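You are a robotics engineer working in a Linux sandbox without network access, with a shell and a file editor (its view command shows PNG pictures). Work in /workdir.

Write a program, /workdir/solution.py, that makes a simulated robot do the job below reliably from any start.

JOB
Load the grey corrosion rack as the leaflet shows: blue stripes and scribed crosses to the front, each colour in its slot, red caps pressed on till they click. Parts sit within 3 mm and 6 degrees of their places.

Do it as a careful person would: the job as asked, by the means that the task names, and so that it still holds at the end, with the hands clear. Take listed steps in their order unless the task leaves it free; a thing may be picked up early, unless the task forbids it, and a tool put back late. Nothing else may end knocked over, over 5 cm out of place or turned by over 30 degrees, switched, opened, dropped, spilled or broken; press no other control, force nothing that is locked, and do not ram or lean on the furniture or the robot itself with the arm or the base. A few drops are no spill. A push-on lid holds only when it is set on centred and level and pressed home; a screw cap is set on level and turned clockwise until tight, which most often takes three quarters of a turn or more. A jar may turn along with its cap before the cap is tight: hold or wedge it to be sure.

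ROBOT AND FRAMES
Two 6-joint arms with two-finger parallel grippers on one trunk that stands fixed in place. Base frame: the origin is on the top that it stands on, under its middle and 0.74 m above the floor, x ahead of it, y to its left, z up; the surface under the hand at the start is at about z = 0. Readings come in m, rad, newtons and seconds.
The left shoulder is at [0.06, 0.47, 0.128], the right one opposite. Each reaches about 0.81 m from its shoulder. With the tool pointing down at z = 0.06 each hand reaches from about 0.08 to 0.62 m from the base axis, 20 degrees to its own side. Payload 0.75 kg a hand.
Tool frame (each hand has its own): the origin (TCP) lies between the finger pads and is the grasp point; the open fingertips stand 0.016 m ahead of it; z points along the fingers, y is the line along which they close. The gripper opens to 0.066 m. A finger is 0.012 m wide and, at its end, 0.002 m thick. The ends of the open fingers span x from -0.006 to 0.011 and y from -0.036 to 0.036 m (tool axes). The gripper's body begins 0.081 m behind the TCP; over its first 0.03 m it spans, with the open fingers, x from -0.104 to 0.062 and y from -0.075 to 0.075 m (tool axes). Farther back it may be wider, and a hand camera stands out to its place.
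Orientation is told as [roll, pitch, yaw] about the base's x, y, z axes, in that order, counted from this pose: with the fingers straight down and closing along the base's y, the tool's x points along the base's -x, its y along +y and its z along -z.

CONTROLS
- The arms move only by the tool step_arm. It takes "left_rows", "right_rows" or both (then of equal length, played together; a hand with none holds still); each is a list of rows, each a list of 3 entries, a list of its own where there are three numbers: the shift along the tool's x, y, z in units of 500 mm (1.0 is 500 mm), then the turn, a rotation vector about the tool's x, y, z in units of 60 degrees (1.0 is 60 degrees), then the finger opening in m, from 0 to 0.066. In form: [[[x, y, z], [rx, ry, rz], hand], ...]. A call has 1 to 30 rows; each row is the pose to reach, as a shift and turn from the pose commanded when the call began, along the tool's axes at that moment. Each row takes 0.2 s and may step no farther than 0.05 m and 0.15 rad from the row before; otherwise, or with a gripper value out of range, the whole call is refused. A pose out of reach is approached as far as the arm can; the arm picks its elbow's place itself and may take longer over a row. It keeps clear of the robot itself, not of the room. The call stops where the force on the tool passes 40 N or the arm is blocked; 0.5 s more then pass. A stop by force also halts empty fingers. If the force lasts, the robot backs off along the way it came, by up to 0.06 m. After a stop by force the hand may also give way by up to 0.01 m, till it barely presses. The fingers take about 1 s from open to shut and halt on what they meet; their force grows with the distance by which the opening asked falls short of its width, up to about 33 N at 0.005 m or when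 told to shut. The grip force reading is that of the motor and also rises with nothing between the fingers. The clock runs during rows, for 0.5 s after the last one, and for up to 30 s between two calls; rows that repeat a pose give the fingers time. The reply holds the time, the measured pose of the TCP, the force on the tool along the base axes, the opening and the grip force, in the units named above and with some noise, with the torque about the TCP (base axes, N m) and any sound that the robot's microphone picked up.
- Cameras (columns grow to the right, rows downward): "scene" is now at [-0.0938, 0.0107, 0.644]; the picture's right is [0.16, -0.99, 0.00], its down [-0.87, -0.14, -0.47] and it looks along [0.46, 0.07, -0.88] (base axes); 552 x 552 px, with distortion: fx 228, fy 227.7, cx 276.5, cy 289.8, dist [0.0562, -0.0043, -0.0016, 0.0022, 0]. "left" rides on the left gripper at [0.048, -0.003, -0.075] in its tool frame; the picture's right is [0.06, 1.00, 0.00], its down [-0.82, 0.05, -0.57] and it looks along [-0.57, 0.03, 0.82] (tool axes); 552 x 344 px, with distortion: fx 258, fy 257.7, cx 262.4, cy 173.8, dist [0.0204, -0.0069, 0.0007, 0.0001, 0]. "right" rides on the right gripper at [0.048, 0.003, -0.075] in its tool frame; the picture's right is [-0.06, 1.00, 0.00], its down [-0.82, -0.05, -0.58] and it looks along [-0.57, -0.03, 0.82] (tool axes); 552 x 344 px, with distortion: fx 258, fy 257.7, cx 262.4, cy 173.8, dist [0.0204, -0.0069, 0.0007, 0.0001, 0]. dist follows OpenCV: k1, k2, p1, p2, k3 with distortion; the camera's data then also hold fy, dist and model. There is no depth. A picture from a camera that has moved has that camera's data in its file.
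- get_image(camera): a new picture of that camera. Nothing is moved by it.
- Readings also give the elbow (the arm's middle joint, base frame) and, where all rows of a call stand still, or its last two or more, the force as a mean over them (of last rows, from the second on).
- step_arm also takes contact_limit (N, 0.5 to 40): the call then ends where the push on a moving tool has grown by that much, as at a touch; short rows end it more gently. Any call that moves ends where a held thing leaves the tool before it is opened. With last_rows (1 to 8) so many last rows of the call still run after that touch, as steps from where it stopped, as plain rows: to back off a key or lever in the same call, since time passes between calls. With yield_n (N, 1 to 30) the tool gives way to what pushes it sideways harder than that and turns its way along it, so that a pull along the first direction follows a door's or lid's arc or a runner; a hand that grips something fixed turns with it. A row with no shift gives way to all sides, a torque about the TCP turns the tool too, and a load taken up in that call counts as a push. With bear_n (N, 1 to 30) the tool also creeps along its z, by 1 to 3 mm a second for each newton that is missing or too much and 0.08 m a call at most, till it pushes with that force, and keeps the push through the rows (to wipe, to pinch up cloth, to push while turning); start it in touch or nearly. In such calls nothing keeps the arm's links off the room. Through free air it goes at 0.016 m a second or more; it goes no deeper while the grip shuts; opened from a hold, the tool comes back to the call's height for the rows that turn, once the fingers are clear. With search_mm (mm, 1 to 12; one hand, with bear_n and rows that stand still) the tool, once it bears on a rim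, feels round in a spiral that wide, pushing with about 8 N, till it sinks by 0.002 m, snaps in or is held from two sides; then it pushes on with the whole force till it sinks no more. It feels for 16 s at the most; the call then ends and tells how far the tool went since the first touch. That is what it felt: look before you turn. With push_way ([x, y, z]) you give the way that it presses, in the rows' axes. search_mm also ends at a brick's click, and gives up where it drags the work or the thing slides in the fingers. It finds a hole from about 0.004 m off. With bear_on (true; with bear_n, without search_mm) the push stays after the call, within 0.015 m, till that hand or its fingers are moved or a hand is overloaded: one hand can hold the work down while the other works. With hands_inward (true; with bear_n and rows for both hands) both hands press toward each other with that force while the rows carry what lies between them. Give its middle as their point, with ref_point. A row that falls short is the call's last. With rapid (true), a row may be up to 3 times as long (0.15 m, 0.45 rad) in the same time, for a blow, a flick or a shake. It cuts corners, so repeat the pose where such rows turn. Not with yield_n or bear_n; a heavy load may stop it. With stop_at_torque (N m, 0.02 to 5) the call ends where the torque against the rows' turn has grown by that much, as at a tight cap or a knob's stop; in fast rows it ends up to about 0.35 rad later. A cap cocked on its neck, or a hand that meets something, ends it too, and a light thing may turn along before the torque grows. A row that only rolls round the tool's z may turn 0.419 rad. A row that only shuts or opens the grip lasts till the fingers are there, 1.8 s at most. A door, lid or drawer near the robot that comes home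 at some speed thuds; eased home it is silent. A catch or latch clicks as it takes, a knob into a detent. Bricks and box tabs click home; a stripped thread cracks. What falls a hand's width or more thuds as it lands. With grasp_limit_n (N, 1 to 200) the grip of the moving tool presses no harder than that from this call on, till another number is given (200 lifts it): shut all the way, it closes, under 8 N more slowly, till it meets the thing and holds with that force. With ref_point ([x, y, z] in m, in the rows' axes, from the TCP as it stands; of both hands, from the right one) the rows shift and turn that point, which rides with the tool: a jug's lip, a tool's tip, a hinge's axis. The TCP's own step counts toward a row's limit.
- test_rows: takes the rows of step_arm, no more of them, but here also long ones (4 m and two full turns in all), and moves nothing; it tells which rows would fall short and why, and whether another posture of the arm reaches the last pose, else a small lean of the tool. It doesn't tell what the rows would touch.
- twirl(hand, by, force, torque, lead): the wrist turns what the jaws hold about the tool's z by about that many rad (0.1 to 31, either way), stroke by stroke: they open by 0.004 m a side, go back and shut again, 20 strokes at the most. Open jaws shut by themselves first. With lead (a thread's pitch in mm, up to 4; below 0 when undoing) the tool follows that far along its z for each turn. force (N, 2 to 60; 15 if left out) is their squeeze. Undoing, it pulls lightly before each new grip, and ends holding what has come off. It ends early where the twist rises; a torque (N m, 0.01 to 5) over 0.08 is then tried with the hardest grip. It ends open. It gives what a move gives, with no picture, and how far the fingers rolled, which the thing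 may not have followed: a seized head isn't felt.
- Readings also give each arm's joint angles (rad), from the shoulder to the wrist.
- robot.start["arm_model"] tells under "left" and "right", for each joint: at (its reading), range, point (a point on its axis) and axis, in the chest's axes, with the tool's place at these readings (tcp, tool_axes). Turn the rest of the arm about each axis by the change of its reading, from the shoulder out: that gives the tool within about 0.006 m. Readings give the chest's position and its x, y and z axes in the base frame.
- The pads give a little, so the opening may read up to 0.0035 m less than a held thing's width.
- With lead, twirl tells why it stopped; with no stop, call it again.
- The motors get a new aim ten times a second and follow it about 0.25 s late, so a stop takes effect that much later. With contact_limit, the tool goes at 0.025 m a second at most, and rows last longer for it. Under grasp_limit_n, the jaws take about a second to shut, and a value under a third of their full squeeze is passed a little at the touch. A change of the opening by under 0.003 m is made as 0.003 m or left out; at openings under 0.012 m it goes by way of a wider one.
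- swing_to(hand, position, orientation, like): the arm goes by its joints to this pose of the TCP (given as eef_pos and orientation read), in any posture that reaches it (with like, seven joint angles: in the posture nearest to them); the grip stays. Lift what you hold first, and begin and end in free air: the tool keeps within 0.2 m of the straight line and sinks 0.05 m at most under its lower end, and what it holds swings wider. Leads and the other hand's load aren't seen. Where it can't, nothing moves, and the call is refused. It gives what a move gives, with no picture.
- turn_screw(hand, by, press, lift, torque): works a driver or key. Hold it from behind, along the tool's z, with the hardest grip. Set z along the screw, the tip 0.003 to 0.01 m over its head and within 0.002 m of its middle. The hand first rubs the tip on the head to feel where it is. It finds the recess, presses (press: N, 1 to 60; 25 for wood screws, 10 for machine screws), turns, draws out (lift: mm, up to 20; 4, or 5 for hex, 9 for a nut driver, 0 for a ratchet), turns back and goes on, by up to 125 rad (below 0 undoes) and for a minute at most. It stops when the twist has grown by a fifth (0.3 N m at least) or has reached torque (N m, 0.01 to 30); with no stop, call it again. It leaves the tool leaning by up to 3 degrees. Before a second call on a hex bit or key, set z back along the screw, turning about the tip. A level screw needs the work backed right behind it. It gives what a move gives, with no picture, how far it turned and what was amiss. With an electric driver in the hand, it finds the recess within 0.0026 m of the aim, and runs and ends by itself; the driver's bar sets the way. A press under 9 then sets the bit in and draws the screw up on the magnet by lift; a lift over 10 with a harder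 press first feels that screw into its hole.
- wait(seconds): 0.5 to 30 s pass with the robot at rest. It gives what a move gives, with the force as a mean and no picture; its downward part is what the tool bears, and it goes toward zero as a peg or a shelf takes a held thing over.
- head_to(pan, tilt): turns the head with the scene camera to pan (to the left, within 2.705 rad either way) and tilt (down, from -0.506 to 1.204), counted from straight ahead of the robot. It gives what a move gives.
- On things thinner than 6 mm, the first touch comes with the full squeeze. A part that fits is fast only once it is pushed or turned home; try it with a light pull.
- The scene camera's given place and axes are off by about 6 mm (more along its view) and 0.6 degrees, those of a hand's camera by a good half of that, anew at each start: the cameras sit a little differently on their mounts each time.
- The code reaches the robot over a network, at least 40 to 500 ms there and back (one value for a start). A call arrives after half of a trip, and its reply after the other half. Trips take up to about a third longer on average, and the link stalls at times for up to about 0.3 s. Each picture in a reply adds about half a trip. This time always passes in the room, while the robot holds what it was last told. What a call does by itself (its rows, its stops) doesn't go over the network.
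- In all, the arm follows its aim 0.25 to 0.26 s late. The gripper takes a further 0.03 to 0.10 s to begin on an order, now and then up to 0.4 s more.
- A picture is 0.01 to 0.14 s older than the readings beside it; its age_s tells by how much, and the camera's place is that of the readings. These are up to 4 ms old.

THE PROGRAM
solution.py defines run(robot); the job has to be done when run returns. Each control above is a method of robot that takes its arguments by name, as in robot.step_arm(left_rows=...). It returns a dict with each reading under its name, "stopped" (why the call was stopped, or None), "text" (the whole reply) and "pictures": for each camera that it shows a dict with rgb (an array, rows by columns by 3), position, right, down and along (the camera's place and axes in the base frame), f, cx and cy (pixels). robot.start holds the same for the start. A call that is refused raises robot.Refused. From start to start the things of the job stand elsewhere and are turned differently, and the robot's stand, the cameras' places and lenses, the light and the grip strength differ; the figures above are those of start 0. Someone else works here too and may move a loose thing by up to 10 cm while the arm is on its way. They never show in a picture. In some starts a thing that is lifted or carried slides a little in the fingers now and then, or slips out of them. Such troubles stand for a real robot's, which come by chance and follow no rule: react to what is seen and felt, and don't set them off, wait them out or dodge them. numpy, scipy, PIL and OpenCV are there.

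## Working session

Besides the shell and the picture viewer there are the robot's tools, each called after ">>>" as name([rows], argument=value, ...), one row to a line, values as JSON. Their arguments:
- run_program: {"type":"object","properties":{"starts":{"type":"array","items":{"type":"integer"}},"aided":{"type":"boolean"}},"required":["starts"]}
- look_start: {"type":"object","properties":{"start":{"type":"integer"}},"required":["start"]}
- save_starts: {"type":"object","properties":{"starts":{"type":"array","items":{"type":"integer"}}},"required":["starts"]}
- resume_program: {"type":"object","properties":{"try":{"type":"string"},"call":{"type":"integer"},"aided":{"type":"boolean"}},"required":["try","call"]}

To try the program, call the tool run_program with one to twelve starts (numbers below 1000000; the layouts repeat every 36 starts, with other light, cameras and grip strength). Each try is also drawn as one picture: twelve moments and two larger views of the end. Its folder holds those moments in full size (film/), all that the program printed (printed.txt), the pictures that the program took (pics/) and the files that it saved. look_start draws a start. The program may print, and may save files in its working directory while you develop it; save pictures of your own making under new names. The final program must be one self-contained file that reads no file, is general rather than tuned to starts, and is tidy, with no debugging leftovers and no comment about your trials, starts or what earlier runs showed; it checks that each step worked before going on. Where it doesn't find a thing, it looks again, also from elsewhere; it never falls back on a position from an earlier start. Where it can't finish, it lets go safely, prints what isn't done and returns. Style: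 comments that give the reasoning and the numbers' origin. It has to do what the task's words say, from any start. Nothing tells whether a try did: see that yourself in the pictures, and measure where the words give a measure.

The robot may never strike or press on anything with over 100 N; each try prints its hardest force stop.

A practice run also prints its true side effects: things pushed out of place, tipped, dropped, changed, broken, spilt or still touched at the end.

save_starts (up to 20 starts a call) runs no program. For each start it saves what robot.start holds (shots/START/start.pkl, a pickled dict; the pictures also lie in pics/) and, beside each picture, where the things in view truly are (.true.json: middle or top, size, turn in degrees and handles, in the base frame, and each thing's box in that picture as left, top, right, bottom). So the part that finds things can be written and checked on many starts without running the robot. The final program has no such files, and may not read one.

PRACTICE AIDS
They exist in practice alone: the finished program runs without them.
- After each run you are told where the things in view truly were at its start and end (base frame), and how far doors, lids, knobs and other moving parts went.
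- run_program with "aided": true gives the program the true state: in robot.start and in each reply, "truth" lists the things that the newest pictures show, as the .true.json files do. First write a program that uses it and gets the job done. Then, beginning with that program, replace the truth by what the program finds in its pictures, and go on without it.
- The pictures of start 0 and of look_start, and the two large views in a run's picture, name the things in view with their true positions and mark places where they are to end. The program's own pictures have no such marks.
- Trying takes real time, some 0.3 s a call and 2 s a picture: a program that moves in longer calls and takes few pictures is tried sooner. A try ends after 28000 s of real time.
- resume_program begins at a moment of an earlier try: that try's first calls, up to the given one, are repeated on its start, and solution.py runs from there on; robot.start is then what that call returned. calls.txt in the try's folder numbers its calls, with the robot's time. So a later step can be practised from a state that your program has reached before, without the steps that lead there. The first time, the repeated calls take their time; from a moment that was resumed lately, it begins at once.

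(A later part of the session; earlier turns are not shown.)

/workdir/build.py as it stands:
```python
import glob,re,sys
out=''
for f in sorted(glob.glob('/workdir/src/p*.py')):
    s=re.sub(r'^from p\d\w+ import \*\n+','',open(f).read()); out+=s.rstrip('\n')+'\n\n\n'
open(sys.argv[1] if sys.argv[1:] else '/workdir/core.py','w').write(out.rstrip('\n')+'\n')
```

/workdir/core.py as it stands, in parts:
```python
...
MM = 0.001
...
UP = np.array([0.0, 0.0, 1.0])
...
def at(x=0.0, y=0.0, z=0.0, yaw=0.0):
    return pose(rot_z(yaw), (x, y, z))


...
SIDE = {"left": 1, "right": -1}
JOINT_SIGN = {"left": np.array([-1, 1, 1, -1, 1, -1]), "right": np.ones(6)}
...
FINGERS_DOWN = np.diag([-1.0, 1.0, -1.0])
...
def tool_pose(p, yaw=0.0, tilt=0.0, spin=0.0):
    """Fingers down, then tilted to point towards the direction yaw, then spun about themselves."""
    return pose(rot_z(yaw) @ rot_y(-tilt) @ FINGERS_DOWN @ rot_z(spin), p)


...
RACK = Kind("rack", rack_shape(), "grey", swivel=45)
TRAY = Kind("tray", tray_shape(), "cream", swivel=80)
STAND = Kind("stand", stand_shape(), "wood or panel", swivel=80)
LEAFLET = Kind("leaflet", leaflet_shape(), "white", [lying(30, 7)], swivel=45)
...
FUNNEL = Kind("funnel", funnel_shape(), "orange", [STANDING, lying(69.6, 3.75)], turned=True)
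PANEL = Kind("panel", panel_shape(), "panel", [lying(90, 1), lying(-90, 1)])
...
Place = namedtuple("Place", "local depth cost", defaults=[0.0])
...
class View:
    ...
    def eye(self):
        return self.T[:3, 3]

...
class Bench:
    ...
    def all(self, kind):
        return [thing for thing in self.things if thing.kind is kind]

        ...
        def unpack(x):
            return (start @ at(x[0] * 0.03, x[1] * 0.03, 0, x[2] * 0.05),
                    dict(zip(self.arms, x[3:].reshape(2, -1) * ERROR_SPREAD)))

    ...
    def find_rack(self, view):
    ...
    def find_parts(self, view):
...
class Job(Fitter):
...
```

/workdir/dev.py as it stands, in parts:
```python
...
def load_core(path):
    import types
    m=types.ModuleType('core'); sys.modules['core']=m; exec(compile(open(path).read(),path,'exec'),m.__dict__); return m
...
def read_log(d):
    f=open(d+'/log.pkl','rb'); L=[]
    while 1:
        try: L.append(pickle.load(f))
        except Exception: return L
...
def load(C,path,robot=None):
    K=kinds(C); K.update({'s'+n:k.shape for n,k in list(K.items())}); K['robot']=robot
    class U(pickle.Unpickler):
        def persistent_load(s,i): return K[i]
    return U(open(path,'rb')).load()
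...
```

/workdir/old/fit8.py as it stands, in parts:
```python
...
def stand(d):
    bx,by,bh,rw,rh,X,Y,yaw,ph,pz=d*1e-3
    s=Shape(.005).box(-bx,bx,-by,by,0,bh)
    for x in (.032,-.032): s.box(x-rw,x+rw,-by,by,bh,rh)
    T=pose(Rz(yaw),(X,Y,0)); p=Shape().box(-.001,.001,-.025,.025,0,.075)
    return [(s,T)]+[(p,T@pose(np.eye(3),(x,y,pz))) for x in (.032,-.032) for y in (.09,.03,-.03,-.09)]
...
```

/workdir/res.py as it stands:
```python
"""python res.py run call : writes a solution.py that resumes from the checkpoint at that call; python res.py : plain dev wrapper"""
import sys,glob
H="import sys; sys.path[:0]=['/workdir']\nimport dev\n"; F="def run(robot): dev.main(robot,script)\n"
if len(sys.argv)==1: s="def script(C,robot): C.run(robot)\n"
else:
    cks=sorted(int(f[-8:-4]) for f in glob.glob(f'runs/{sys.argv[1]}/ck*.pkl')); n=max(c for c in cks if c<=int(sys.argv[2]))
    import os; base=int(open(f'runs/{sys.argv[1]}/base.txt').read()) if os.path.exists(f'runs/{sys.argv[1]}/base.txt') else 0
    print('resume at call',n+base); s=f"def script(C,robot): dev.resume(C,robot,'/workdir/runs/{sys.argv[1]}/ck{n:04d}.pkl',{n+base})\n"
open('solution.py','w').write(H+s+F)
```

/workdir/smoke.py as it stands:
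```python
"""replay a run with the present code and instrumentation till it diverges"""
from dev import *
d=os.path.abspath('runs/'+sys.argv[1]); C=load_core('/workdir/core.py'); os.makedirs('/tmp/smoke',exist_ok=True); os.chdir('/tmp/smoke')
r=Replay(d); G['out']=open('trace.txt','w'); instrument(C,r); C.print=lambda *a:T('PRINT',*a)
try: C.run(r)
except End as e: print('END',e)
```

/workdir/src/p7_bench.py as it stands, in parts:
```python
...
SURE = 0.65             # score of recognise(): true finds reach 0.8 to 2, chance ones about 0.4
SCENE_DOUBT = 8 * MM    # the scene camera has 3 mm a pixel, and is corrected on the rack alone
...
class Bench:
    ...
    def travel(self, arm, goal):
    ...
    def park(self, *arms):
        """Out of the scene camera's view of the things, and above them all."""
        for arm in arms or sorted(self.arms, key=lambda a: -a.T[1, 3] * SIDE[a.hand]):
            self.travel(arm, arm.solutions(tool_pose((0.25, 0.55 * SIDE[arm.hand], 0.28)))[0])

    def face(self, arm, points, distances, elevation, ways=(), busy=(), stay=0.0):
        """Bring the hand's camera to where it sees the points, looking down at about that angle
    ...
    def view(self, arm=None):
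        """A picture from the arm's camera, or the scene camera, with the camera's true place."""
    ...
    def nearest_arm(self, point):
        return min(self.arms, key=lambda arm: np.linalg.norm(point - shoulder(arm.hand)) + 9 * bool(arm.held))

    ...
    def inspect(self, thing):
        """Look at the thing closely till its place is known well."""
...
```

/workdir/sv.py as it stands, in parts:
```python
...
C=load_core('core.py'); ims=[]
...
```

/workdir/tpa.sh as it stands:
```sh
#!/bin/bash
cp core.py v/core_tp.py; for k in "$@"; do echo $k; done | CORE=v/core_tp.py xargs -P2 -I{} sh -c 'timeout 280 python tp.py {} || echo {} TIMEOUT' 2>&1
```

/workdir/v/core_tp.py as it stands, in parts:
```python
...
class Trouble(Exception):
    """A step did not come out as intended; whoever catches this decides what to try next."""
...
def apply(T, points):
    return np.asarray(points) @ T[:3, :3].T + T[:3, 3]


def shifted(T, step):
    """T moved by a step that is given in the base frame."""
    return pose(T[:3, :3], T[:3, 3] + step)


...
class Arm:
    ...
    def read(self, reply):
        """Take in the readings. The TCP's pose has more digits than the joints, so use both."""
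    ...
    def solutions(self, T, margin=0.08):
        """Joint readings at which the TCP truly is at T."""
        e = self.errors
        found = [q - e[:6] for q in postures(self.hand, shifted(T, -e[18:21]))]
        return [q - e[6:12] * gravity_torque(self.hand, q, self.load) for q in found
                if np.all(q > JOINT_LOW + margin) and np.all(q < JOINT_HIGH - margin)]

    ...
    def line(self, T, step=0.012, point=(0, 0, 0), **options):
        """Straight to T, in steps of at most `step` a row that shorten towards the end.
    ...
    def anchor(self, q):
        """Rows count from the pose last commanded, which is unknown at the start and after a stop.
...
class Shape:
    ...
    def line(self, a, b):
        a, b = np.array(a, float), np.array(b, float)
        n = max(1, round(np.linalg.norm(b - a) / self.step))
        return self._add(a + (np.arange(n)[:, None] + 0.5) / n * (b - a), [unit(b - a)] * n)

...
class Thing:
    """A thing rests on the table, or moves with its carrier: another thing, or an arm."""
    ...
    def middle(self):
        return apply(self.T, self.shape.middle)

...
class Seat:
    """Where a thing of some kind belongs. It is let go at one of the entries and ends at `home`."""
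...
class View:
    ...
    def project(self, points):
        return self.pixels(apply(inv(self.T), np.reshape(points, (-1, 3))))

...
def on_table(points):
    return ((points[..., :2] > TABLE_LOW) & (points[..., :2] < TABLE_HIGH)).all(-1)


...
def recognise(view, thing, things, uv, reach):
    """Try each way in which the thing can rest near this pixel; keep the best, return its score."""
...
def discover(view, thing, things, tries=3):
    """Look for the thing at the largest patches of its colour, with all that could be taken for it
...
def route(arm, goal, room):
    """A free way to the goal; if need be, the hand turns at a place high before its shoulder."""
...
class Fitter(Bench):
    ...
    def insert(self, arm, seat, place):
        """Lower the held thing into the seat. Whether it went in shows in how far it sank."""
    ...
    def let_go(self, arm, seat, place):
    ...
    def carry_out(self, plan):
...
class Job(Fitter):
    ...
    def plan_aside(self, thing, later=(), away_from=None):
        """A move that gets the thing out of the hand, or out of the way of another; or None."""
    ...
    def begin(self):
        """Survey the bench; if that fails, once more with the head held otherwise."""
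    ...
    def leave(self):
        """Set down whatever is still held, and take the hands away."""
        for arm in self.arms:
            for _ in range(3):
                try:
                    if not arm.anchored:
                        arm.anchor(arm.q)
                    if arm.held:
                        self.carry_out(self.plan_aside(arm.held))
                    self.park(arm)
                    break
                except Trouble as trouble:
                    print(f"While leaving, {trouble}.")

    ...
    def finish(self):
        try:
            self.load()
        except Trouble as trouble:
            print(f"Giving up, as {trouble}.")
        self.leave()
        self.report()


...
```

View /workdir/v/a.png

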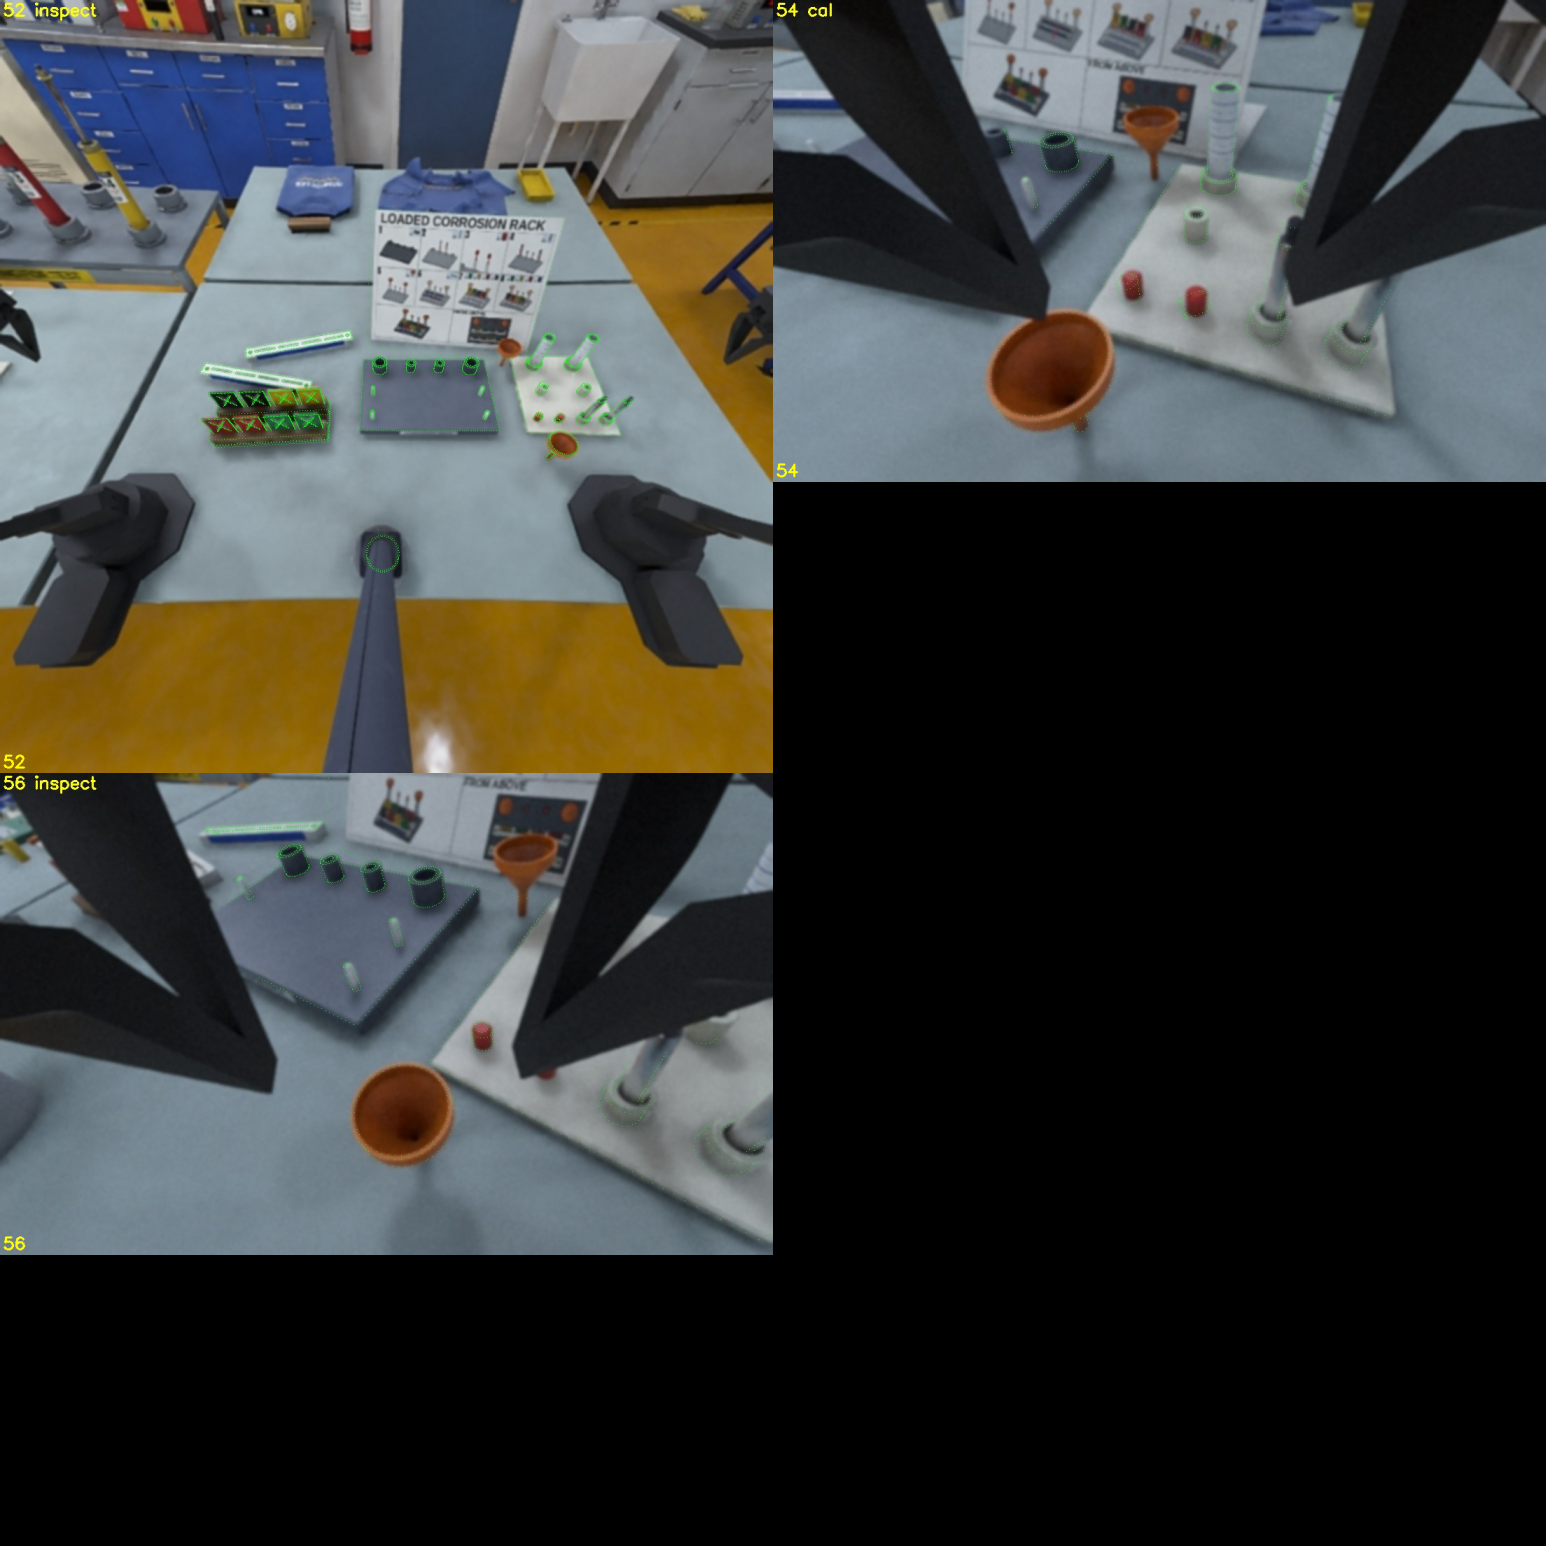

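```bash
cd /workdir && python pa.py <<'E'
@@ 5
    known = [t for t in others if t.kind in (thing.kind, LEAFLET, *alike)]
====
    known = [t for t in others if t.kind in (thing.kind, *alike)]
    # The leaflet has pictures of all parts. Only a funnel is tall enough to show in front of it.
    known += [Thing(LEAFLET, t.T @ at(z=0.07 * (thing.kind is FUNNEL))) for t in others if t.kind is LEAFLET]
@@ 3
        self.clicked = False
        self.failures = []          # arm, grasp and seat of each move of it that went wrong
====
        self.clicked = False
        self.last_seen = None       # where it was before it went astray
        self.failures = []          # arm, grasp and seat of each move of it that went wrong
@@ 3
    def put(self, T, carrier=None, seat=None):
====
    @property
    def astray(self):
        return self.middle[0] > NOWHERE[0, 3] / 2

    def put(self, T, carrier=None, seat=None):
@@ 3
STANDING = np.eye(4)
====
STANDING = np.eye(4)
NOWHERE = at(x=9.0)         # a thing that has gone astray is kept here, out of every way and view
@@ 2
    def take(self, reply, aim):
        self.read(reply)
====
    def command(self, control, aim, **arguments):
        try:
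            reply = control(**arguments)
        except self.robot.Refused as refusal:
            raise Trouble(f"a move of the {self.hand} arm was refused: {refusal}") from None
        self.read(reply)
@@ 2
            self.take(self.robot.step_arm(**{self.hand + "_rows": rows}, **options), part[-1])
====
            self.command(self.robot.step_arm, part[-1], **{self.hand + "_rows": rows}, **options)
@@ 2
        self.take(self.robot.swing_to(
...
    def fingers(
====
        self.command(self.robot.swing_to, aim, hand=self.hand, position=list(T[:3, 3]),
                     orientation=list(Rotation.from_matrix(T[:3, :3] @ FINGERS_DOWN).as_euler("xyz")),
                     like=list(np.insert(aim * JOINT_SIGN[self.hand], 2, 0.0)))

@@ 7
        self.missing = []       # and those that could not be found again
        self.floor
====
        self.floor
@@ 7
        score, T, carrier = (discover(view, thing, self.things) or [(0, STANDING, None)])[0]
        thing.put(T, carrier)
        if score < SURE:
            self.lose(thing)
        return score
====
        score, T, carrier = (discover(view, thing, self.things) or [(0, at(x=0.35), None)])[0]
        thing.put(T, carrier)
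        if score < SURE:
            self.drop(thing)
        return score
@@ 7
    def lose(self, thing):
...
    def stayed(
====
    def lose(self, thing):
        """The thing has to be looked for; it may have been moved along with its tray or stand."""
        for suspect in [thing] + [thing.carrier] * (thing.seat in self.sources):
            if suspect not in self.lost:
                self.lost.append(suspect)

    def drop(self, thing):
        """The thing may be anywhere now."""
        if not thing.astray:
            thing.last_seen = thing.middle
        thing.put(NOWHERE)
        thing.doubt = SCENE_DOUBT
        self.lose(thing)

@@ 7
        for thing in sorted(self.lost, key=lambda t: -t.shape.radius):
...
    def try_guesses(
====
        for thing in sorted(self.lost, key=lambda t: -t.shape.radius):
            if not (self.stayed(view, thing) and self.inspect(thing)):
                self.drop(thing)
                if not self.track_down(view, thing):
                    thing.put(NOWHERE)
            self.lost.remove(thing)
        self.floor = 0.0

    def track_down(self, scene, thing):
        """Try what the scene camera suggests; then let the hands' cameras search the bench."""
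        guesses = discover(scene, thing, self.things, 5)
        if thing.kind in (RACK, TRAY, STAND):
            score = recognise(scene, thing, self.things, scene.project(thing.last_seen)[0], 0.12)
            guesses.append((score, thing.T, None))
        if self.try_guesses(thing, guesses):
            return True
        # From 0.3 m, a picture shows a patch of about 0.2 m between and beyond the fingers.
        spots = [np.array([x, y, 0.03]) for x, y in product((0.18, 0.36, 0.54), np.linspace(-0.54, 0.54, 7))]
        spots.sort(key=lambda spot: np.linalg.norm(spot - thing.last_seen))
        for spot in [thing.last_seen * (1, 1, 0) + UP * 0.03] + spots:
            thing.put(NOWHERE)
            arm = self.nearest_arm(spot)
            if self.face(arm, spot[None], (0.26, 0.32), 65):
                if self.try_guesses(thing, discover(self.view(arm), thing, self.things, 5)):
                    return True
        return False

@@ 8
            self.lose(thing.carrier if thing.seat in self.sources else thing)
====
            self.lose(thing)
@@ 9
        free = [t for t in free if t.seat is seat] or free
====
        free = [t for t in free if t.colour in (seat.colour, "panel")]
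        free = [t for t in free if t.seat is seat] or [t for t in free if not t.astray] or free
@@ 9
        for thing in [self.rack] + [self.stand] * (seat.kind is PANEL and self.stand in self.things) + free:
====
        for thing in [self.rack] + [self.stand] * (seat.kind is PANEL) + free:
@@ 9
                self.lose(thing.carrier if thing.seat in self.sources else thing)
====
                self.lose(thing)
@@ 9
    def leave(self):
...
    def report(
====
    def set_down(self, arm):
        """Lower the held thing, just as it hangs, onto the nearest free spot of the table."""
        thing, room = arm.held, self.room(arm)
        lowest = min(apply(thing.T, thing.shape.corners)[:, 2].min(), arm.T[2, 3] - 0.02)
        for x, y in sorted(product(np.arange(-0.3, 0.31, 0.05), repeat=2), key=np.linalg.norm):
            T = shifted(arm.T, (x, y, 1 * MM - lowest))
            for q in arm.solutions(shifted(T, UP * 0.025)):
                if on_table(T[:3, 3]) and room.free(arm, q) and route(arm, q, room):
                    self.travel(arm, q)
                    arm.line(T, 5 * MM)
                    return self.let_go(arm, Seat(thing.kind, None, thing.T, 0), Place(thing.T, 0.0))
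        raise Trouble(f"there is no free spot for the {thing}")

    def leave(self):
        """Put down whatever is still held, and take the hands away."""
        for arm in self.arms:
            for attempt in range(3):
                try:
                    if not arm.anchored:
                        arm.anchor(arm.q)
                    if arm.held:
                        plan = attempt == 0 and self.plan_aside(arm.held)
                        self.carry_out(plan) if plan else self.set_down(arm)
                    self.park(arm)
                    break
                except Trouble as trouble:
                    print(f"While leaving, {trouble}.")

@@ 9
    def finish(self):
...
def run(
====

@@ 9
    job.begin()
    job.finish()
====
    try:
        job.begin()
        job.load()
    except Trouble as trouble:
        print(f"Giving up, as {trouble}.")
    job.leave()
    job.report()
@@ dev.py
    for t in j.things+j.missing:
====
    for t in j.things:
@@ dev.py
    j.finish() if hasattr(j,'finish') else (j.load(),j.park())
====
    j.begin=lambda:None; C.Job.__getstate__=lambda s:{k:v for k,v in vars(s).items() if k!='begin'}
    J=C.Job
    class Once:
        def __call__(s,robot): C.Job=J; return j
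    C.Job=Once(); C.run(robot)
E
sed -n '/def lose/,$p' src/p7_bench.py; cat sv.py | head -40
```

```text
    def lose(self, thing):
        """The thing has to be looked for; it may have been moved along with its tray or stand."""
        for suspect in [thing] + [thing.carrier] * (thing.seat in self.sources):
            if suspect not in self.lost:
                self.lost.append(suspect)

    def drop(self, thing):
        """The thing may be anywhere now."""
        if not thing.astray:
            thing.last_seen = thing.middle
        thing.put(NOWHERE)
        thing.doubt = SCENE_DOUBT
        self.lose(thing)

    def stayed(self, view, thing):
        """Does the scene picture allow that the thing is still in its place?"""
        T, doubt = thing.T, thing.doubt
        found = self.confirm([view], thing, 0)
        near = np.abs(apply(T, thing.shape.corners) - apply(thing.T, thing.shape.corners)).max() < SCENE_DOUBT
        thing.T, thing.doubt = T, doubt
        return found is None or found and near

    def relocate(self):
        """Look over the whole bench, then closely at each place where a lost thing may be."""
        self.floor = TALLEST
        self.park()
        view = self.view()
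        for thing in self.resting():
            if not thing.seat and thing.kind is not LEAFLET and not self.stayed(view, thing):
                self.lose(thing)
        # Large things first: what stands on one has gone along with it.
        for thing in sorted(self.lost, key=lambda t: -t.shape.radius):
            if not (self.stayed(view, thing) and self.inspect(thing)):
                self.drop(thing)
                if not self.track_down(view, thing):
                    thing.put(NOWHERE)
            self.lost.remove(thing)
        self.floor = 0.0

    def track_down(self, scene, thing):
        """Try what the scene camera suggests; then let the hands' cameras search the bench."""
        guesses = discover(scene, thing, self.things, 5)
        if thing.kind in (RACK, TRAY, STAND):
            score = recognise(scene, thing, self.things, scene.project(thing.last_seen)[0], 0.12)
            guesses.append((score, thing.T, None))
        if self.try_guesses(thing, guesses):
            return True
        # From 0.3 m, a picture shows a patch of about 0.2 m between and beyond the fingers.
        spots = [np.array([x, y, 0.03]) for x, y in product((0.18, 0.36, 0.54), np.linspace(-0.54, 0.54, 7))]
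        spots.sort(key=lambda spot: np.linalg.norm(spot - thing.last_seen))
        for spot in [thing.last_seen * (1, 1, 0) + UP * 0.03] + spots:
            thing.put(NOWHERE)
            arm = self.nearest_arm(spot)
            if self.face(arm, spot[None], (0.26, 0.32), 65):
                if self.try_guesses(thing, discover(self.view(arm), thing, self.things, 5)):
                    return True
        return False

    def try_guesses(self, thing, guesses):
        for score, T, carrier in sorted(guesses, key=lambda guess: -guess[0])[:3]:
            thing.put(T, carrier)
            thing.doubt = 1.5 * SCENE_DOUBT
            if score > 0.7 * SURE and self.inspect(thing):
                return True
        return False
from dev import *
from mont import mont
C=load_core('core.py'); ims=[]
class F:
    def __init__(s,k):
        s.start=s.pic=pickle.load(open(f'shots/{k}/start.pkl','rb'))
        if os.path.exists(f'runs/008_start{k}/scene.pkl'): s.pic=pickle.load(open(f'runs/008_start{k}/scene.pkl','rb'))
    def get_image(s,camera): return s.pic
for k in map(int,sys.argv[1:]):
    r=F(k); j=load(C,f'v/lay/{k}.pkl',r); print(k,np.degrees(C.yaw_of(j.tray.T)),j.tray.T[:2,3]*1e3)
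    j=C.Job(r)
    if r.pic is not r.start:
        for a in j.arms: a.q=a.solutions(C.tool_pose((0.25, 0.55 * C.SIDE[a.hand], 0.28)))[0]
    v=j.view(); j.find_rack(v); print(np.array(j.find_parts(v))*10,np.degrees(C.yaw_of(j.tray.T)),j.tray.T[:2,3]*1e3)
    ims.append(draw(v,j.things)[330:830,200:1100])
mont(ims,'v/a.png',2,.8)
```

```bash
cd /workdir && python pa.py <<'E'
@@ 7
    def relocate(self):
        """Look over the whole bench, then closely at each place where a lost thing may be."""
====
    def top(self, thing):
        """The height of the thing with all that it carries."""
        return max([apply(thing.T, thing.shape.corners)[:, 2].max()]
                   + [self.top(t) for t in self.things if t.carrier is thing])

    def relocate(self):
        """Look over the whole bench, then closely at each place where a lost thing may be."""
@@ 7
            if not (self.stayed(view, thing) and self.inspect(thing)):
====
            self.floor = max(map(self.top, self.lost))
            if not (self.stayed(view, thing) and self.inspect(thing)):
@@ 7
        distance = 0.17 + 0.6 * thing.shape.radius
====
        # The camera sits 0.09 m behind the fingertips, which have to stay above the floor.
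        distance = max(0.17 + 0.6 * thing.shape.radius, self.floor + 0.12 - self.top(thing))
@@ 7
            if self.face(arm, spot[None], (0.26, 0.32), 65):
====
            if self.face(arm, spot[None], (0.26, 0.32), 70):
E
cat > sv.py <<'E'
"""scene-picture finding on the runs' survey pictures / saved shots: python sv.py run.. """
from dev import *
C=load_core('core.py')
for run in sys.argv[1:]:
    d='runs/'+run; L=read_log(d); cks=sorted(glob.glob(d+'/ck*.pkl'))
    class F:
        start=unpack(L[0][2])
        def get_image(s,camera): return unpack([l for l in L[:70] if l[0]=='get_image' and l[1]['camera']=='scene'][1][2])
    r=F(); j=load(C,cks[0],r); j.things=[j.rack]+j.all(C.LEAFLET); j.lost=[]; j.sources=[]
    for a in j.arms: a.q=a.solutions(C.tool_pose((0.25, 0.55 * C.SIDE[a.hand], 0.28)))[0]
    v=j.view(); j.find_parts(v); print(run,'lost',[str(t) for t in j.lost],[(t.middle*1e3).round().tolist() for t in j.all(C.FUNNEL)])
E
python sv.py 019_start4 019_start5 019_start6 019_start7 019_start8 019_start9 019_start10 019_start11; python - <<'E'
import json
for k in range(4,12):
    d=json.load(open(f'/workdir/shots/{k}/pics/000_scene.true.json')) if __import__('os').path.exists(f'/workdir/shots/{k}/pics/000_scene.true.json') else None
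    if d is None: print(k, __import__('os').listdir(f'/workdir/shots/{k}')); continue
    d=d if isinstance(d,list) else d.get('things',d)
    print(k,[ (t.get('middle') or t.get('top')) for t in d if 'funnel' in str(t.get('name'))])
E
```

```text
4 [None, None]
5 [None, None]
6 [None, None]
7 [None, None]
8 [None, None]
9 [None, None]
10 [None, None]
11 [None, None]Traceback (most recent call last):
  File "/workdir/sv.py", line 9, in <module>
    r=F(); j=load(C,cks[0],r); j.things=[j.rack]+j.all(C.LEAFLET); j.lost=[]; j.sources=[]
                    ~~~^^^
IndexError: list index out of range
```

```bash
cd /workdir && ls runs/019_start4 | head -20; tail -5 runs/019_start4/trace.txt | cut -c1-200; python - <<'E'
import json
d=json.load(open(f'/workdir/shots/4/pics/000_scene.true.json')); print(str(d)[:600])
E
```

```text
calls.txt
core_used.py
film
film.png
log.pkl
ov
pics
printed.txt
solution.py
trace.txt
    if post: post(r,time.process_time()-t,*a,**k)
             ~~~~^^^^^^^^^^^^^^^^^^^^^^^^^^^^^^^^
TypeError: instrument.<locals>.<lambda>() takes 3 positional arguments but 4 were given

  56  118 done real 124 cpu 18 {'swing_to': [2.0, 1.0, 2.0], 'step_arm': [34.0, 74.0, 113.0], 'head_to': [1.0, 1.0, 1.0], 'wait': [1.0, 1.0, 1.0], 'get_image': [18.0, 17.0, 0.0]}
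{'time_s': 0.0, 'things': [{'name': 'slotted bar', 'centre': [0.403, 0.31, 0.011], 'size': [0.276, 0.032, 0.022], 'yaw': -101.0, 'tilt': 0, 'foot_top_z': [0.0, 0.022], 'box': [123, 310, 209, 328]}, {'name': 'slotted bar', 'centre': [0.516, 0.22, 0.011], 'size': [0.276, 0.032, 0.022], 'yaw': -75.0, 'tilt': 0, 'foot_top_z': [0.0, 0.022], 'box': [158, 279, 236, 307]}, {'name': 'scribed panel', 'centre': [0.311, 0.342, 0.051], 'size': [0.05, 0.002, 0.075], 'yaw': -86.0, 'tilt': 0, 'foot_top_z': [0.013, 0.088], 'box': [129, 330, 156, 343]}, {'name': 'scribed panel', 'centre': [0.247, 0.337, 0.051],
```

```bash
cd /workdir && cat > sv.py <<'E'
"""scene-picture finding on saved shots, against the truth: python sv.py start.. """
from dev import *
import json
C=load_core('core.py')
class F:
    def __init__(s,k):
        s.start=s.pic=pickle.load(open(f'shots/{k}/start.pkl','rb')); s.parked=False
        for d in glob.glob(f'runs/019_start{k}')+glob.glob(f'runs/02?_start{k}'):
            L=[l for l in read_log(d)[:70] if l[0]=='get_image' and l[1]['camera']=='scene']
            if L: s.pic=unpack(L[0][2]); s.parked=True; return
        if os.path.exists(f'runs/008_start{k}/scene.pkl'): s.pic=pickle.load(open(f'runs/008_start{k}/scene.pkl','rb')); s.parked=True
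    def get_image(s,camera): return s.pic
for k in map(int,sys.argv[1:]):
    r=F(k); j=C.Job(r)
    if not r.parked: continue
    for a in j.arms: a.q=a.solutions(C.tool_pose((0.25, 0.55 * C.SIDE[a.hand], 0.28)))[0]
    v=j.view(); j.find_rack(v); j.find_parts(v)
    tr=json.load(open(f'shots/{k}/pics/000_scene.true.json'))['things']
    def err(kind,name):
        P=np.array([t['centre'] for t in tr if name in t['name']]); return [int(np.linalg.norm(P-t.middle,axis=1).min()*1e3) if len(P) else -1 for t in j.all(kind)]
    print(k,'lost',[str(t) for t in j.lost],err(C.FUNNEL,'funnel'),err(C.CAP,'cap'),err(C.BAR,'bar'))
E
(python sv.py $(seq 0 2 35) > /tmp/a.txt & python sv.py $(seq 1 2 35) > /tmp/b.txt; wait); cat /tmp/a.txt /tmp/b.txt | sort -n
```

```text
0 lost [] [17, 102] [-1, -1] [17, 20]
1 lost [] [15, 15] [-1, -1] [10, 12]
2 lost [] [65, 67] [-1, -1] [3, 5]
3 lost [] [11, 85] [-1, -1] [20, 18]
4 lost [] [14, 61] [-1, -1] [13, 13]
5 lost [] [14, 13] [-1, -1] [8, 7]
6 lost [] [5, 79] [-1, -1] [9, 11]
7 lost [] [4, 10] [-1, -1] [6, 12]
8 lost [] [5, 23] [131, 7] [26, 21]
9 lost [] [9, 7] [-1, -1] [8, 8]
10 lost [] [3, 2] [-1, -1] [10, 12]
11 lost [] [15, 102] [-1, -1] [11, 22]
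```

```bash
cd /workdir && python res.py && python smoke.py 019_start5 && tail -3 /tmp/smoke/trace.txt | cut -c1-170; ./tpa.sh 0
```

```text
END 57 wanted step_arm None
  56  115       fit funnel 1v 0.88 [-0.3 -0.3  0.1  0.  -0.  -0. ]
  56  115    inspect funnel -> True cpu 0.2
  56  115 survey cpu 17.0 [-0.5  2.4  4.6  0.1 -0.6 -0.3]
0 rR2 rR1 cR4 cR3 tL2 tR0 fL1 fR1 bL3 bL1 pL2 pL1 pL1 pL2 pL0 pL0 pL1 pL1 cpu 29
```

>>> run_program(starts=[4,5,6,7])

```text
start 4: the program ran to its end; ended at 1325 s after 755 calls; force stops 0; side effects: none; picture: runs/020_start4/film.png
truly, at the start (base frame, m): slotted bar middle [0.403, 0.31, 0.011], turned -101.0 degrees; slotted bar middle [0.516, 0.22, 0.011], turned -75.0 degrees; scribed panel middle [0.311, 0.342, 0.051], turned -86.0 degrees; scribed panel middle [0.247, 0.337, 0.051], turned -86.0 degrees; scribed panel middle [0.319, 0.222, 0.051], turned -86.0 degrees; scribed panel middle [0.255, 0.217, 0.051], turned -86.0 degrees; scribed panel middle [0.324, 0.162, 0.051], turned -86.0 degrees; scribed panel middle [0.26, 0.157, 0.051], turned -86.0 degrees; scribed panel middle [0.315, 0.282, 0.051], turned -86.0 degrees; scribed panel middle [0.251, 0.277, 0.051], turned -86.0 degrees; rod sample middle [0.291, -0.453, 0.057], turned -91.0 degrees; measuring tube middle [0.453, -0.384, 0.06], turned -91.0 degrees; fog funnel middle [0.201, -0.359, 0.036], turned -46.0 degrees; rod sample middle [0.29, -0.503, 0.057], turned -91.0 degrees; measuring tube middle [0.451, -0.48, 0.06], turned -91.0 degrees; fog funnel middle [0.462, -0.309, 0.036], turned 90.0 degrees
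truly, at the end (base frame, m): slotted bar middle [0.288, -0.105, 0.034], turned -90.0 degrees; slotted bar middle [0.354, -0.105, 0.034], turned -90.0 degrees; scribed panel middle [0.364, -0.135, 0.064], turned -90.0 degrees; scribed panel middle [0.364, -0.194, 0.064], turned -90.0 degrees; scribed panel middle [0.364, -0.015, 0.064], turned -90.0 degrees; scribed panel middle [0.297, -0.196, 0.064], turned -90.0 degrees; scribed panel middle [0.297, -0.135, 0.064], turned -90.0 degrees; scribed panel middle [0.364, -0.074, 0.064], turned -90.0 degrees; scribed panel middle [0.297, -0.015, 0.064], turned -90.0 degrees; scribed panel middle [0.297, -0.076, 0.064], turned -90.0 degrees; rod sample middle [0.43, -0.07, 0.07], turned 0.0 degrees; measuring tube middle [0.43, -0.217, 0.073], turned -74.0 degrees; fog funnel middle [0.43, -0.217, 0.121], turned -61.0 degrees; rod sample middle [0.43, -0.14, 0.07], turned -46.0 degrees; measuring tube middle [0.43, 0.007, 0.073], turned -31.0 degrees; fog funnel middle [0.43, 0.007, 0.12], turned 119.0 degrees
Trying again, as the black panel does not go into its seat. x2; Trying again, as the yellow panel lies otherwise than it seemed. x1; Trying again, as the bar is not in its seat. x1; Trying again, as no hand can bring a bar to its seat. x4; Not done: bars, panels of the rear row. x1

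start 5: the program ran to its end; ended at 1529 s after 850 calls; force stops 0; side effects: none; picture: runs/020_start5/film.png
truly, at the start (base frame, m): slotted bar middle [0.428, 0.42, 0.011], turned -91.0 degrees; slotted bar middle [0.535, 0.496, 0.011], turned 66.0 degrees; scribed panel middle [0.356, 0.496, 0.051], turned -102.0 degrees; scribed panel middle [0.293, 0.509, 0.051], turned -102.0 degrees; scribed panel middle [0.331, 0.378, 0.051], turned -102.0 degrees; scribed panel middle [0.269, 0.391, 0.051], turned -102.0 degrees; scribed panel middle [0.319, 0.32, 0.051], turned -102.0 degrees; scribed panel middle [0.257, 0.333, 0.051], turned -102.0 degrees; scribed panel middle [0.343, 0.437, 0.051], turned -102.0 degrees; scribed panel middle [0.281, 0.45, 0.051], turned -102.0 degrees; rod sample middle [0.219, -0.224, 0.057], turned -95.0 degrees; measuring tube middle [0.385, -0.166, 0.06], turned -95.0 degrees; fog funnel middle [0.311, -0.405, 0.036], turned 118.0 degrees; rod sample middle [0.214, -0.274, 0.057], turned -95.0 degrees; measuring tube middle [0.376, -0.262, 0.06], turned -95.0 degrees; fog funnel middle [0.554, -0.24, 0.036], turned -39.0 degrees
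truly, at the end (base frame, m): slotted bar middle [0.287, 0.096, 0.034], turned -90.0 degrees; slotted bar middle [0.354, 0.095, 0.034], turned -90.0 degrees; scribed panel middle [0.297, 0.186, 0.064], turned -90.0 degrees; scribed panel middle [0.297, 0.126, 0.064], turned -90.0 degrees; scribed panel middle [0.297, 0.066, 0.064], turned -90.0 degrees; scribed panel middle [0.297, 0.006, 0.064], turned -90.0 degrees; scribed panel middle [0.363, 0.184, 0.064], turned -90.0 degrees; scribed panel middle [0.363, 0.125, 0.064], turned -90.0 degrees; scribed panel middle [0.363, 0.066, 0.064], turned -90.0 degrees; scribed panel middle [0.363, 0.004, 0.064], turned -90.0 degrees; rod sample middle [0.43, 0.13, 0.07], turned -30.0 degrees; measuring tube middle [0.43, 0.207, 0.073], turned 178.0 degrees; fog funnel middle [0.431, -0.019, 0.059], turned 113.0 degrees; rod sample middle [0.43, 0.06, 0.07], turned -127.0 degrees; measuring tube middle [0.533, 0.004, 0.012], turned -5.0 degrees; fog funnel middle [0.43, 0.207, 0.121], turned 6.0 degrees
Trying again, as the cap lies otherwise than it seemed. x1; Trying again, as the cap does not go into its seat. x4; Trying again, as the tube lies otherwise than it seemed. x2; Trying again, as the tube has slid in the fingers. x2; Trying again, as the funnel is not in its seat. x1; Trying again, as the green panel has slid in the fingers. x2; Trying again, as the tube is not in its seat. x1; Trying again, as no hand can bring a tube to its seat. x3; Trying again, as the bar is not in its seat. x1; Trying again, as no hand can bring a bar to its seat. x4

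start 6: the program ran to its end; ended at 920 s after 572 calls; force stops 0; side effects: none; picture: runs/020_start6/film.png
truly, at the start (base frame, m): slotted bar middle [0.423, 0.413, 0.011], turned 90.0 degrees; slotted bar middle [0.506, 0.349, 0.011], turned -94.0 degrees; scribed panel middle [0.262, 0.411, 0.051], turned -64.0 degrees; scribed panel middle [0.204, 0.383, 0.051], turned -64.0 degrees; scribed panel middle [0.314, 0.303, 0.051], turned -64.0 degrees; scribed panel middle [0.256, 0.275, 0.051], turned -64.0 degrees; scribed panel middle [0.34, 0.249, 0.051], turned -64.0 degrees; scribed panel middle [0.283, 0.221, 0.051], turned -64.0 degrees; scribed panel middle [0.288, 0.357, 0.051], turned -64.0 degrees; scribed panel middle [0.23, 0.329, 0.051], turned -64.0 degrees; rod sample middle [0.28, -0.34, 0.057], turned -90.0 degrees; measuring tube middle [0.44, -0.267, 0.06], turned -90.0 degrees; fog funnel middle [0.348, -0.498, 0.036], turned 52.0 degrees; rod sample middle [0.28, -0.39, 0.057], turned -90.0 degrees; measuring tube middle [0.44, -0.363, 0.06], turned -90.0 degrees; fog funnel middle [0.152, -0.235, 0.036], turned -15.0 degrees
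truly, at the end (base frame, m): slotted bar middle [0.288, -0.005, 0.034], turned -90.0 degrees; slotted bar middle [0.354, -0.005, 0.034], turned -90.0 degrees; scribed panel middle [0.298, 0.085, 0.064], turned -90.0 degrees; scribed panel middle [0.297, 0.024, 0.064], turned -90.0 degrees; scribed panel middle [0.297, -0.035, 0.064], turned -90.0 degrees; scribed panel middle [0.297, -0.096, 0.064], turned -90.0 degrees; scribed panel middle [0.364, 0.084, 0.064], turned -90.0 degrees; scribed panel middle [0.364, 0.024, 0.064], turned -90.0 degrees; scribed panel middle [0.364, -0.035, 0.064], turned -90.0 degrees; scribed panel middle [0.364, -0.095, 0.064], turned -90.0 degrees; rod sample middle [0.43, 0.03, 0.07], turned -38.0 degrees; measuring tube middle [0.43, 0.107, 0.073], turned 0.0 degrees; fog funnel middle [0.43, -0.117, 0.121], turned 97.0 degrees; rod sample middle [0.43, -0.04, 0.07], turned -58.0 degrees; measuring tube middle [0.43, -0.117, 0.073], turned -62.0 degrees; fog funnel middle [0.43, 0.107, 0.12], turned 1.0 degrees
Trying again, as the panel panel is not where it was. x1; The rack is loaded. x1

start 7: the program ran to its end; ended at 1563 s after 896 calls; force stops 0; side effects: none; picture: runs/020_start7/film.png
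truly, at the start (base frame, m): slotted bar middle [0.424, 0.267, 0.011], turned -85.0 degrees; slotted bar middle [0.687, 0.153, 0.011], turned 116.0 degrees; scribed panel middle [0.24, 0.333, 0.051], turned -61.0 degrees; scribed panel middle [0.184, 0.302, 0.051], turned -61.0 degrees; scribed panel middle [0.298, 0.228, 0.051], turned -61.0 degrees; scribed panel middle [0.242, 0.197, 0.051], turned -61.0 degrees; scribed panel middle [0.327, 0.176, 0.051], turned -61.0 degrees; scribed panel middle [0.271, 0.145, 0.051], turned -61.0 degrees; scribed panel middle [0.269, 0.281, 0.051], turned -61.0 degrees; scribed panel middle [0.213, 0.25, 0.051], turned -61.0 degrees; rod sample middle [0.314, -0.457, 0.057], turned -87.0 degrees; measuring tube middle [0.471, -0.377, 0.06], turned -87.0 degrees; fog funnel middle [0.124, -0.271, 0.036], turned 104.0 degrees; rod sample middle [0.317, -0.507, 0.057], turned -87.0 degrees; measuring tube middle [0.475, -0.473, 0.06], turned -87.0 degrees; fog funnel middle [0.407, -0.391, 0.046], turned -54.0 degrees
truly, at the end (base frame, m): slotted bar middle [0.288, -0.104, 0.034], turned -90.0 degrees; slotted bar middle [0.687, 0.153, 0.011], turned 116.0 degrees; scribed panel middle [0.239, 0.334, 0.051], turned -61.0 degrees; scribed panel middle [0.183, 0.303, 0.051], turned -61.0 degrees; scribed panel middle [0.297, -0.134, 0.064], turned -90.0 degrees; scribed panel middle [0.241, 0.198, 0.051], turned -61.0 degrees; scribed panel middle [0.326, 0.176, 0.051], turned -61.0 degrees; scribed panel middle [0.297, -0.195, 0.064], turned -90.0 degrees; scribed panel middle [0.297, -0.014, 0.064], turned -90.0 degrees; scribed panel middle [0.297, -0.075, 0.064], turned -90.0 degrees; rod sample middle [0.43,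 -0.14, 0.07], turned -44.0 degrees; measuring tube middle [0.43, -0.217, 0.073], turned -76.0 degrees; fog funnel middle [0.43, -0.216, 0.121], turned 57.0 degrees; rod sample middle [0.43, -0.07, 0.07], turned 1.0 degrees; measuring tube middle [0.43, 0.007, 0.073], turned -44.0 degrees; fog funnel middle [0.43, 0.007, 0.12], turned -14.0 degrees
Trying again, as the bar does not go into its seat. x8; Trying again, as the bar has slid in the fingers. x1; Trying again, as the funnel is not home in its seat. x1; Not done: bars, panels of the rear row. x1
```

```bash
cd /workdir && for s in 4 5 6 7; do echo == $s; grep -E "MOVE|PRINT|!!|PRESS" runs/020_start$s/trace.txt | sed -E 's/ +/ /g; s/\[ /[/g; s/ q .*//; s/Trying again, as //; s/step_arm None//' | grep -B1 -E "PRINT|!!" | grep -v "^--" | cut -c1-150; done
```

```text
== 4
 131 251 PRESS
 142 267 !!  snap
 169 309 PRESS
 179 323 !!  snap
 423 751 MOVE left black panel [311. 345. 13.] -> [351. -132. 30.] cost 3.2 (g1.0 pick 0.3 put 1.8) slant 40 cam low open 28 depth 5
 467 830 PRINT the black panel does not go into its seat.
 468 832 MOVE left black panel [356. -133. 55.] -> [352. -132. 29.] cost 4.0 (g0.0 pick 0.0 put 2.0) slant 40 cam low open 28 depth 5
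 509 895 PRINT the black panel does not go into its seat.
 584 1009 MOVE left yellow panel [321. 161. 13.] -> [351. -11. 30.] cost 1.9 (g0.1 pick 0.0 put 1.8) slant 10 cam low open 28 depth 5
 588 1019 PRINT the yellow panel lies otherwise than it seemed.
 701 1209 MOVE left black panel [316. 284. 13.] -> [286. -11. 29.] cost 0.9 (g0.1 pick 0.1 put 0.7) slant 10 cam low open 28 depth 9
 735 1272 PRINT the bar is not in its seat.
 747 1298 PRINT no hand can bring a bar to its seat.
 747 1298 PRINT no hand can bring a bar to its seat.
 747 1298 PRINT no hand can bring a bar to its seat.
 747 1298 PRINT no hand can bring a bar to its seat.
 755 1325 PRINT Not done: bars, panels of the rear row.
== 5
 130 255 PRESS
 138 267 !!  snap
 140 270 MOVE right cap [216. -97. 17.] -> [431. 61. 104.] cost 7.2 (g4.3 pick 2.4 put 0.5) slant 75 cam low open 29 depth 12
 145 282 PRINT the cap lies otherwise than it seemed.
 145 282 MOVE right cap [206. -109. 17.] -> [431. 61. 104.] cost 7.6 (g4.7 pick 2.5 put 0.4) slant 75 cam high open 29 depth 12
 194 369 PRINT the cap does not go into its seat.
 195 370 MOVE right cap [431. 62. 129.] -> [431. 61. 104.] cost 2.5 (g0.0 pick 0.0 put 0.5) slant 77 cam high open 29 depth 12
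 232 425 PRINT the cap does not go into its seat.
 233 426 MOVE right cap [432. 63. 133.] -> [431. 61. 104.] cost 2.7 (g0.0 pick 0.0 put 0.7) slant 79 cam high open 29 depth 12
 268 478 PRINT the cap does not go into its seat.
 269 479 MOVE right cap [434. 63. 134.] -> [430. 61. 104.] cost 4.7 (g0.0 pick 0.0 put 0.7) slant 79 cam high open 29 depth 12
 311 540 PRINT the cap does not go into its seat.
 323 564 MOVE left tube [381. -158. 10.] -> [430. 208. 23.] cost 1.8 (g1.3 pick 0.3 put 0.2) slant 45 cam low open 42 depth 28
 327 576 PRINT the tube lies otherwise than it seemed.
 327 576 MOVE left tube [384. -164. 10.] -> [430. 208. 23.] cost 2.7 (g1.7 pick 0.9 put 0.1) slant 45 cam high open 42 depth 28
 341 612 PRINT the tube has slid in the fingers.
 342 615 MOVE left tube [423. 203. 73.] -> [431. 208. 23.] cost 0.1 (g0.0 pick 0.0 put 0.1) slant 37 cam high open 42 depth 28
 345 616 PRINT the tube has slid in the fingers.
 360 636 MOVE right tube [374. -255. 10.] -> [432. -16. 23.] cost 0.2 (g0.1 pick 0.0 put 0.1) slant 15 cam low open 42 depth 28
 365 650 PRINT the tube lies otherwise than it seemed.
 434 761 MOVE right funnel [313. -403. 0.] -> [430. -17. 86.] cost 0.7 (g0.6 pick 0.1 put 0.0) slant 30 cam low open 66 depth 38
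 463 810 PRINT the funnel is not in its seat.
 644 1130 MOVE left green panel [266. 395. 14.] -> [285. 6. 29.] cost 0.5 (g0.2 pick 0.2 put 0.1) slant 20 cam low open 28 depth 15
 682 1199 PRINT the green panel has slid in the fingers.
 683 1202 MOVE left green panel [293. -3. 55.] -> [284. 7. 30.] cost 0.1 (g0.0 pick 0.0 put 0.1) slant 25 cam low open 28 depth 15
 687 1204 PRINT the green panel has slid in the fingers.
 762 1316 MOVE left black panel [345. 494. 15.] -> [285. 187. 30.] cost 0.7 (g0.2 pick 0.2 put 0.3) slant 20 cam low open 28 depth 15
 800 1389 PRINT the tube is not in its seat.
 813 1424 PRINT no hand can bring a tube to its seat.
 813 1424 PRINT no hand can bring a tube to its seat.
 813 1424 PRINT no hand can bring a tube to its seat.
 825 1455 PRINT the bar is not in its seat.
 842 1496 PRINT no hand can bring a bar to its seat.
 842 1496 PRINT no hand can bring a bar to its seat.
 842 1496 PRINT no hand can bring a bar to its seat.
 842 1496 PRINT no hand can bring a bar to its seat.
 850 1529 PRINT Not done: caps, tubes, funnels, bars, panels of the rear row.
== 6
 132 232 PRESS
 141 245 !!  snap
 166 281 PRESS
 174 295 !!  snap
 299 495 MOVE left bar [419. 415. 0.] -> [289. -4. 23.] cost 1.2 (g0.4 pick 0.4 put 0.4) slant 0 cam high open 49 depth 29
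 335 554 PRINT the panel panel is not where it was.
 544 864 MOVE left black panel [260. 409. 14.] -> [285. 86. 30.] cost 0.7 (g0.0 pick 0.0 put 0.7) slant 0 cam high open 28 depth 9
 572 920 PRINT The rack is loaded.
== 7
 125 238 PRESS
 136 254 !!  snap
 161 296 PRESS
 171 315 !!  snap
 280 505 MOVE left bar [428. 263. 0.] -> [287. -109. 23.] cost 2.3 (g0.7 pick 0.8 put 0.9) slant 20 cam low open 49 depth 29
 329 592 PRINT the bar does not go into its seat.
 330 593 MOVE left bar [287. -112. 61.] -> [287. -109. 23.] cost 0.1 (g0.0 pick 0.0 put 0.1) slant 26 cam low open 49 depth 29
 365 648 PRINT the bar has slid in the fingers.
 366 651 MOVE left bar [289. -113. 62.] -> [287. -109. 24.] cost 0.3 (g0.0 pick 0.0 put 0.3) slant 33 cam low open 49 depth 29
 410 722 PRINT the bar does not go into its seat.
 411 723 MOVE left bar [287. -112. 62.] -> [287. -109. 24.] cost 2.3 (g0.0 pick 0.0 put 0.3) slant 36 cam low open 49 depth 29
 455 794 PRINT the bar does not go into its seat.
 456 795 MOVE left bar [287. -113. 66.] -> [287. -109. 24.] cost 2.3 (g0.0 pick 0.0 put 0.3) slant 39 cam low open 49 depth 29
 497 867 PRINT the bar does not go into its seat.
 498 868 MOVE left bar [287. -112. 65.] -> [287. -109. 24.] cost 2.4 (g0.0 pick 0.0 put 0.4) slant 42 cam low open 49 depth 29
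 544 946 PRINT the bar does not go into its seat.
 545 947 MOVE left bar [286. -112. 63.] -> [287. -109. 24.] cost 2.4 (g0.0 pick 0.0 put 0.4) slant 44 cam low open 49 depth 29
 584 1014 PRINT the bar does not go into its seat.
 585 1015 MOVE left bar [289. -112. 64.] -> [287. -109. 24.] cost 4.7 (g0.0 pick 0.0 put 0.7) slant 46 cam low open 49 depth 29
 627 1088 PRINT the bar does not go into its seat.
 628 1089 MOVE left bar [286. -112. 65.] -> [287. -109. 24.] cost 4.8 (g0.0 pick 0.0 put 0.8) slant 47 cam low open 49 depth 29
 670 1153 PRINT the bar does not go into its seat.
 828 1428 MOVE left black panel [272. 280. 14.] -> [284. -17. 31.] cost 0.8 (g0.1 pick 0.0 put 0.7) slant 10 cam low open 28 depth 9
 862 1495 PRINT the funnel is not home in its seat.
 862 1495 MOVE right funnel [429. -222. 82.] -> [430. -222. 84.] cost 0.0 (g0.0 pick 0.0 put 0.0) slant 0 cam high open 66 depth 38
 896 1562 PRINT Not done: bars, panels of the rear row.
```

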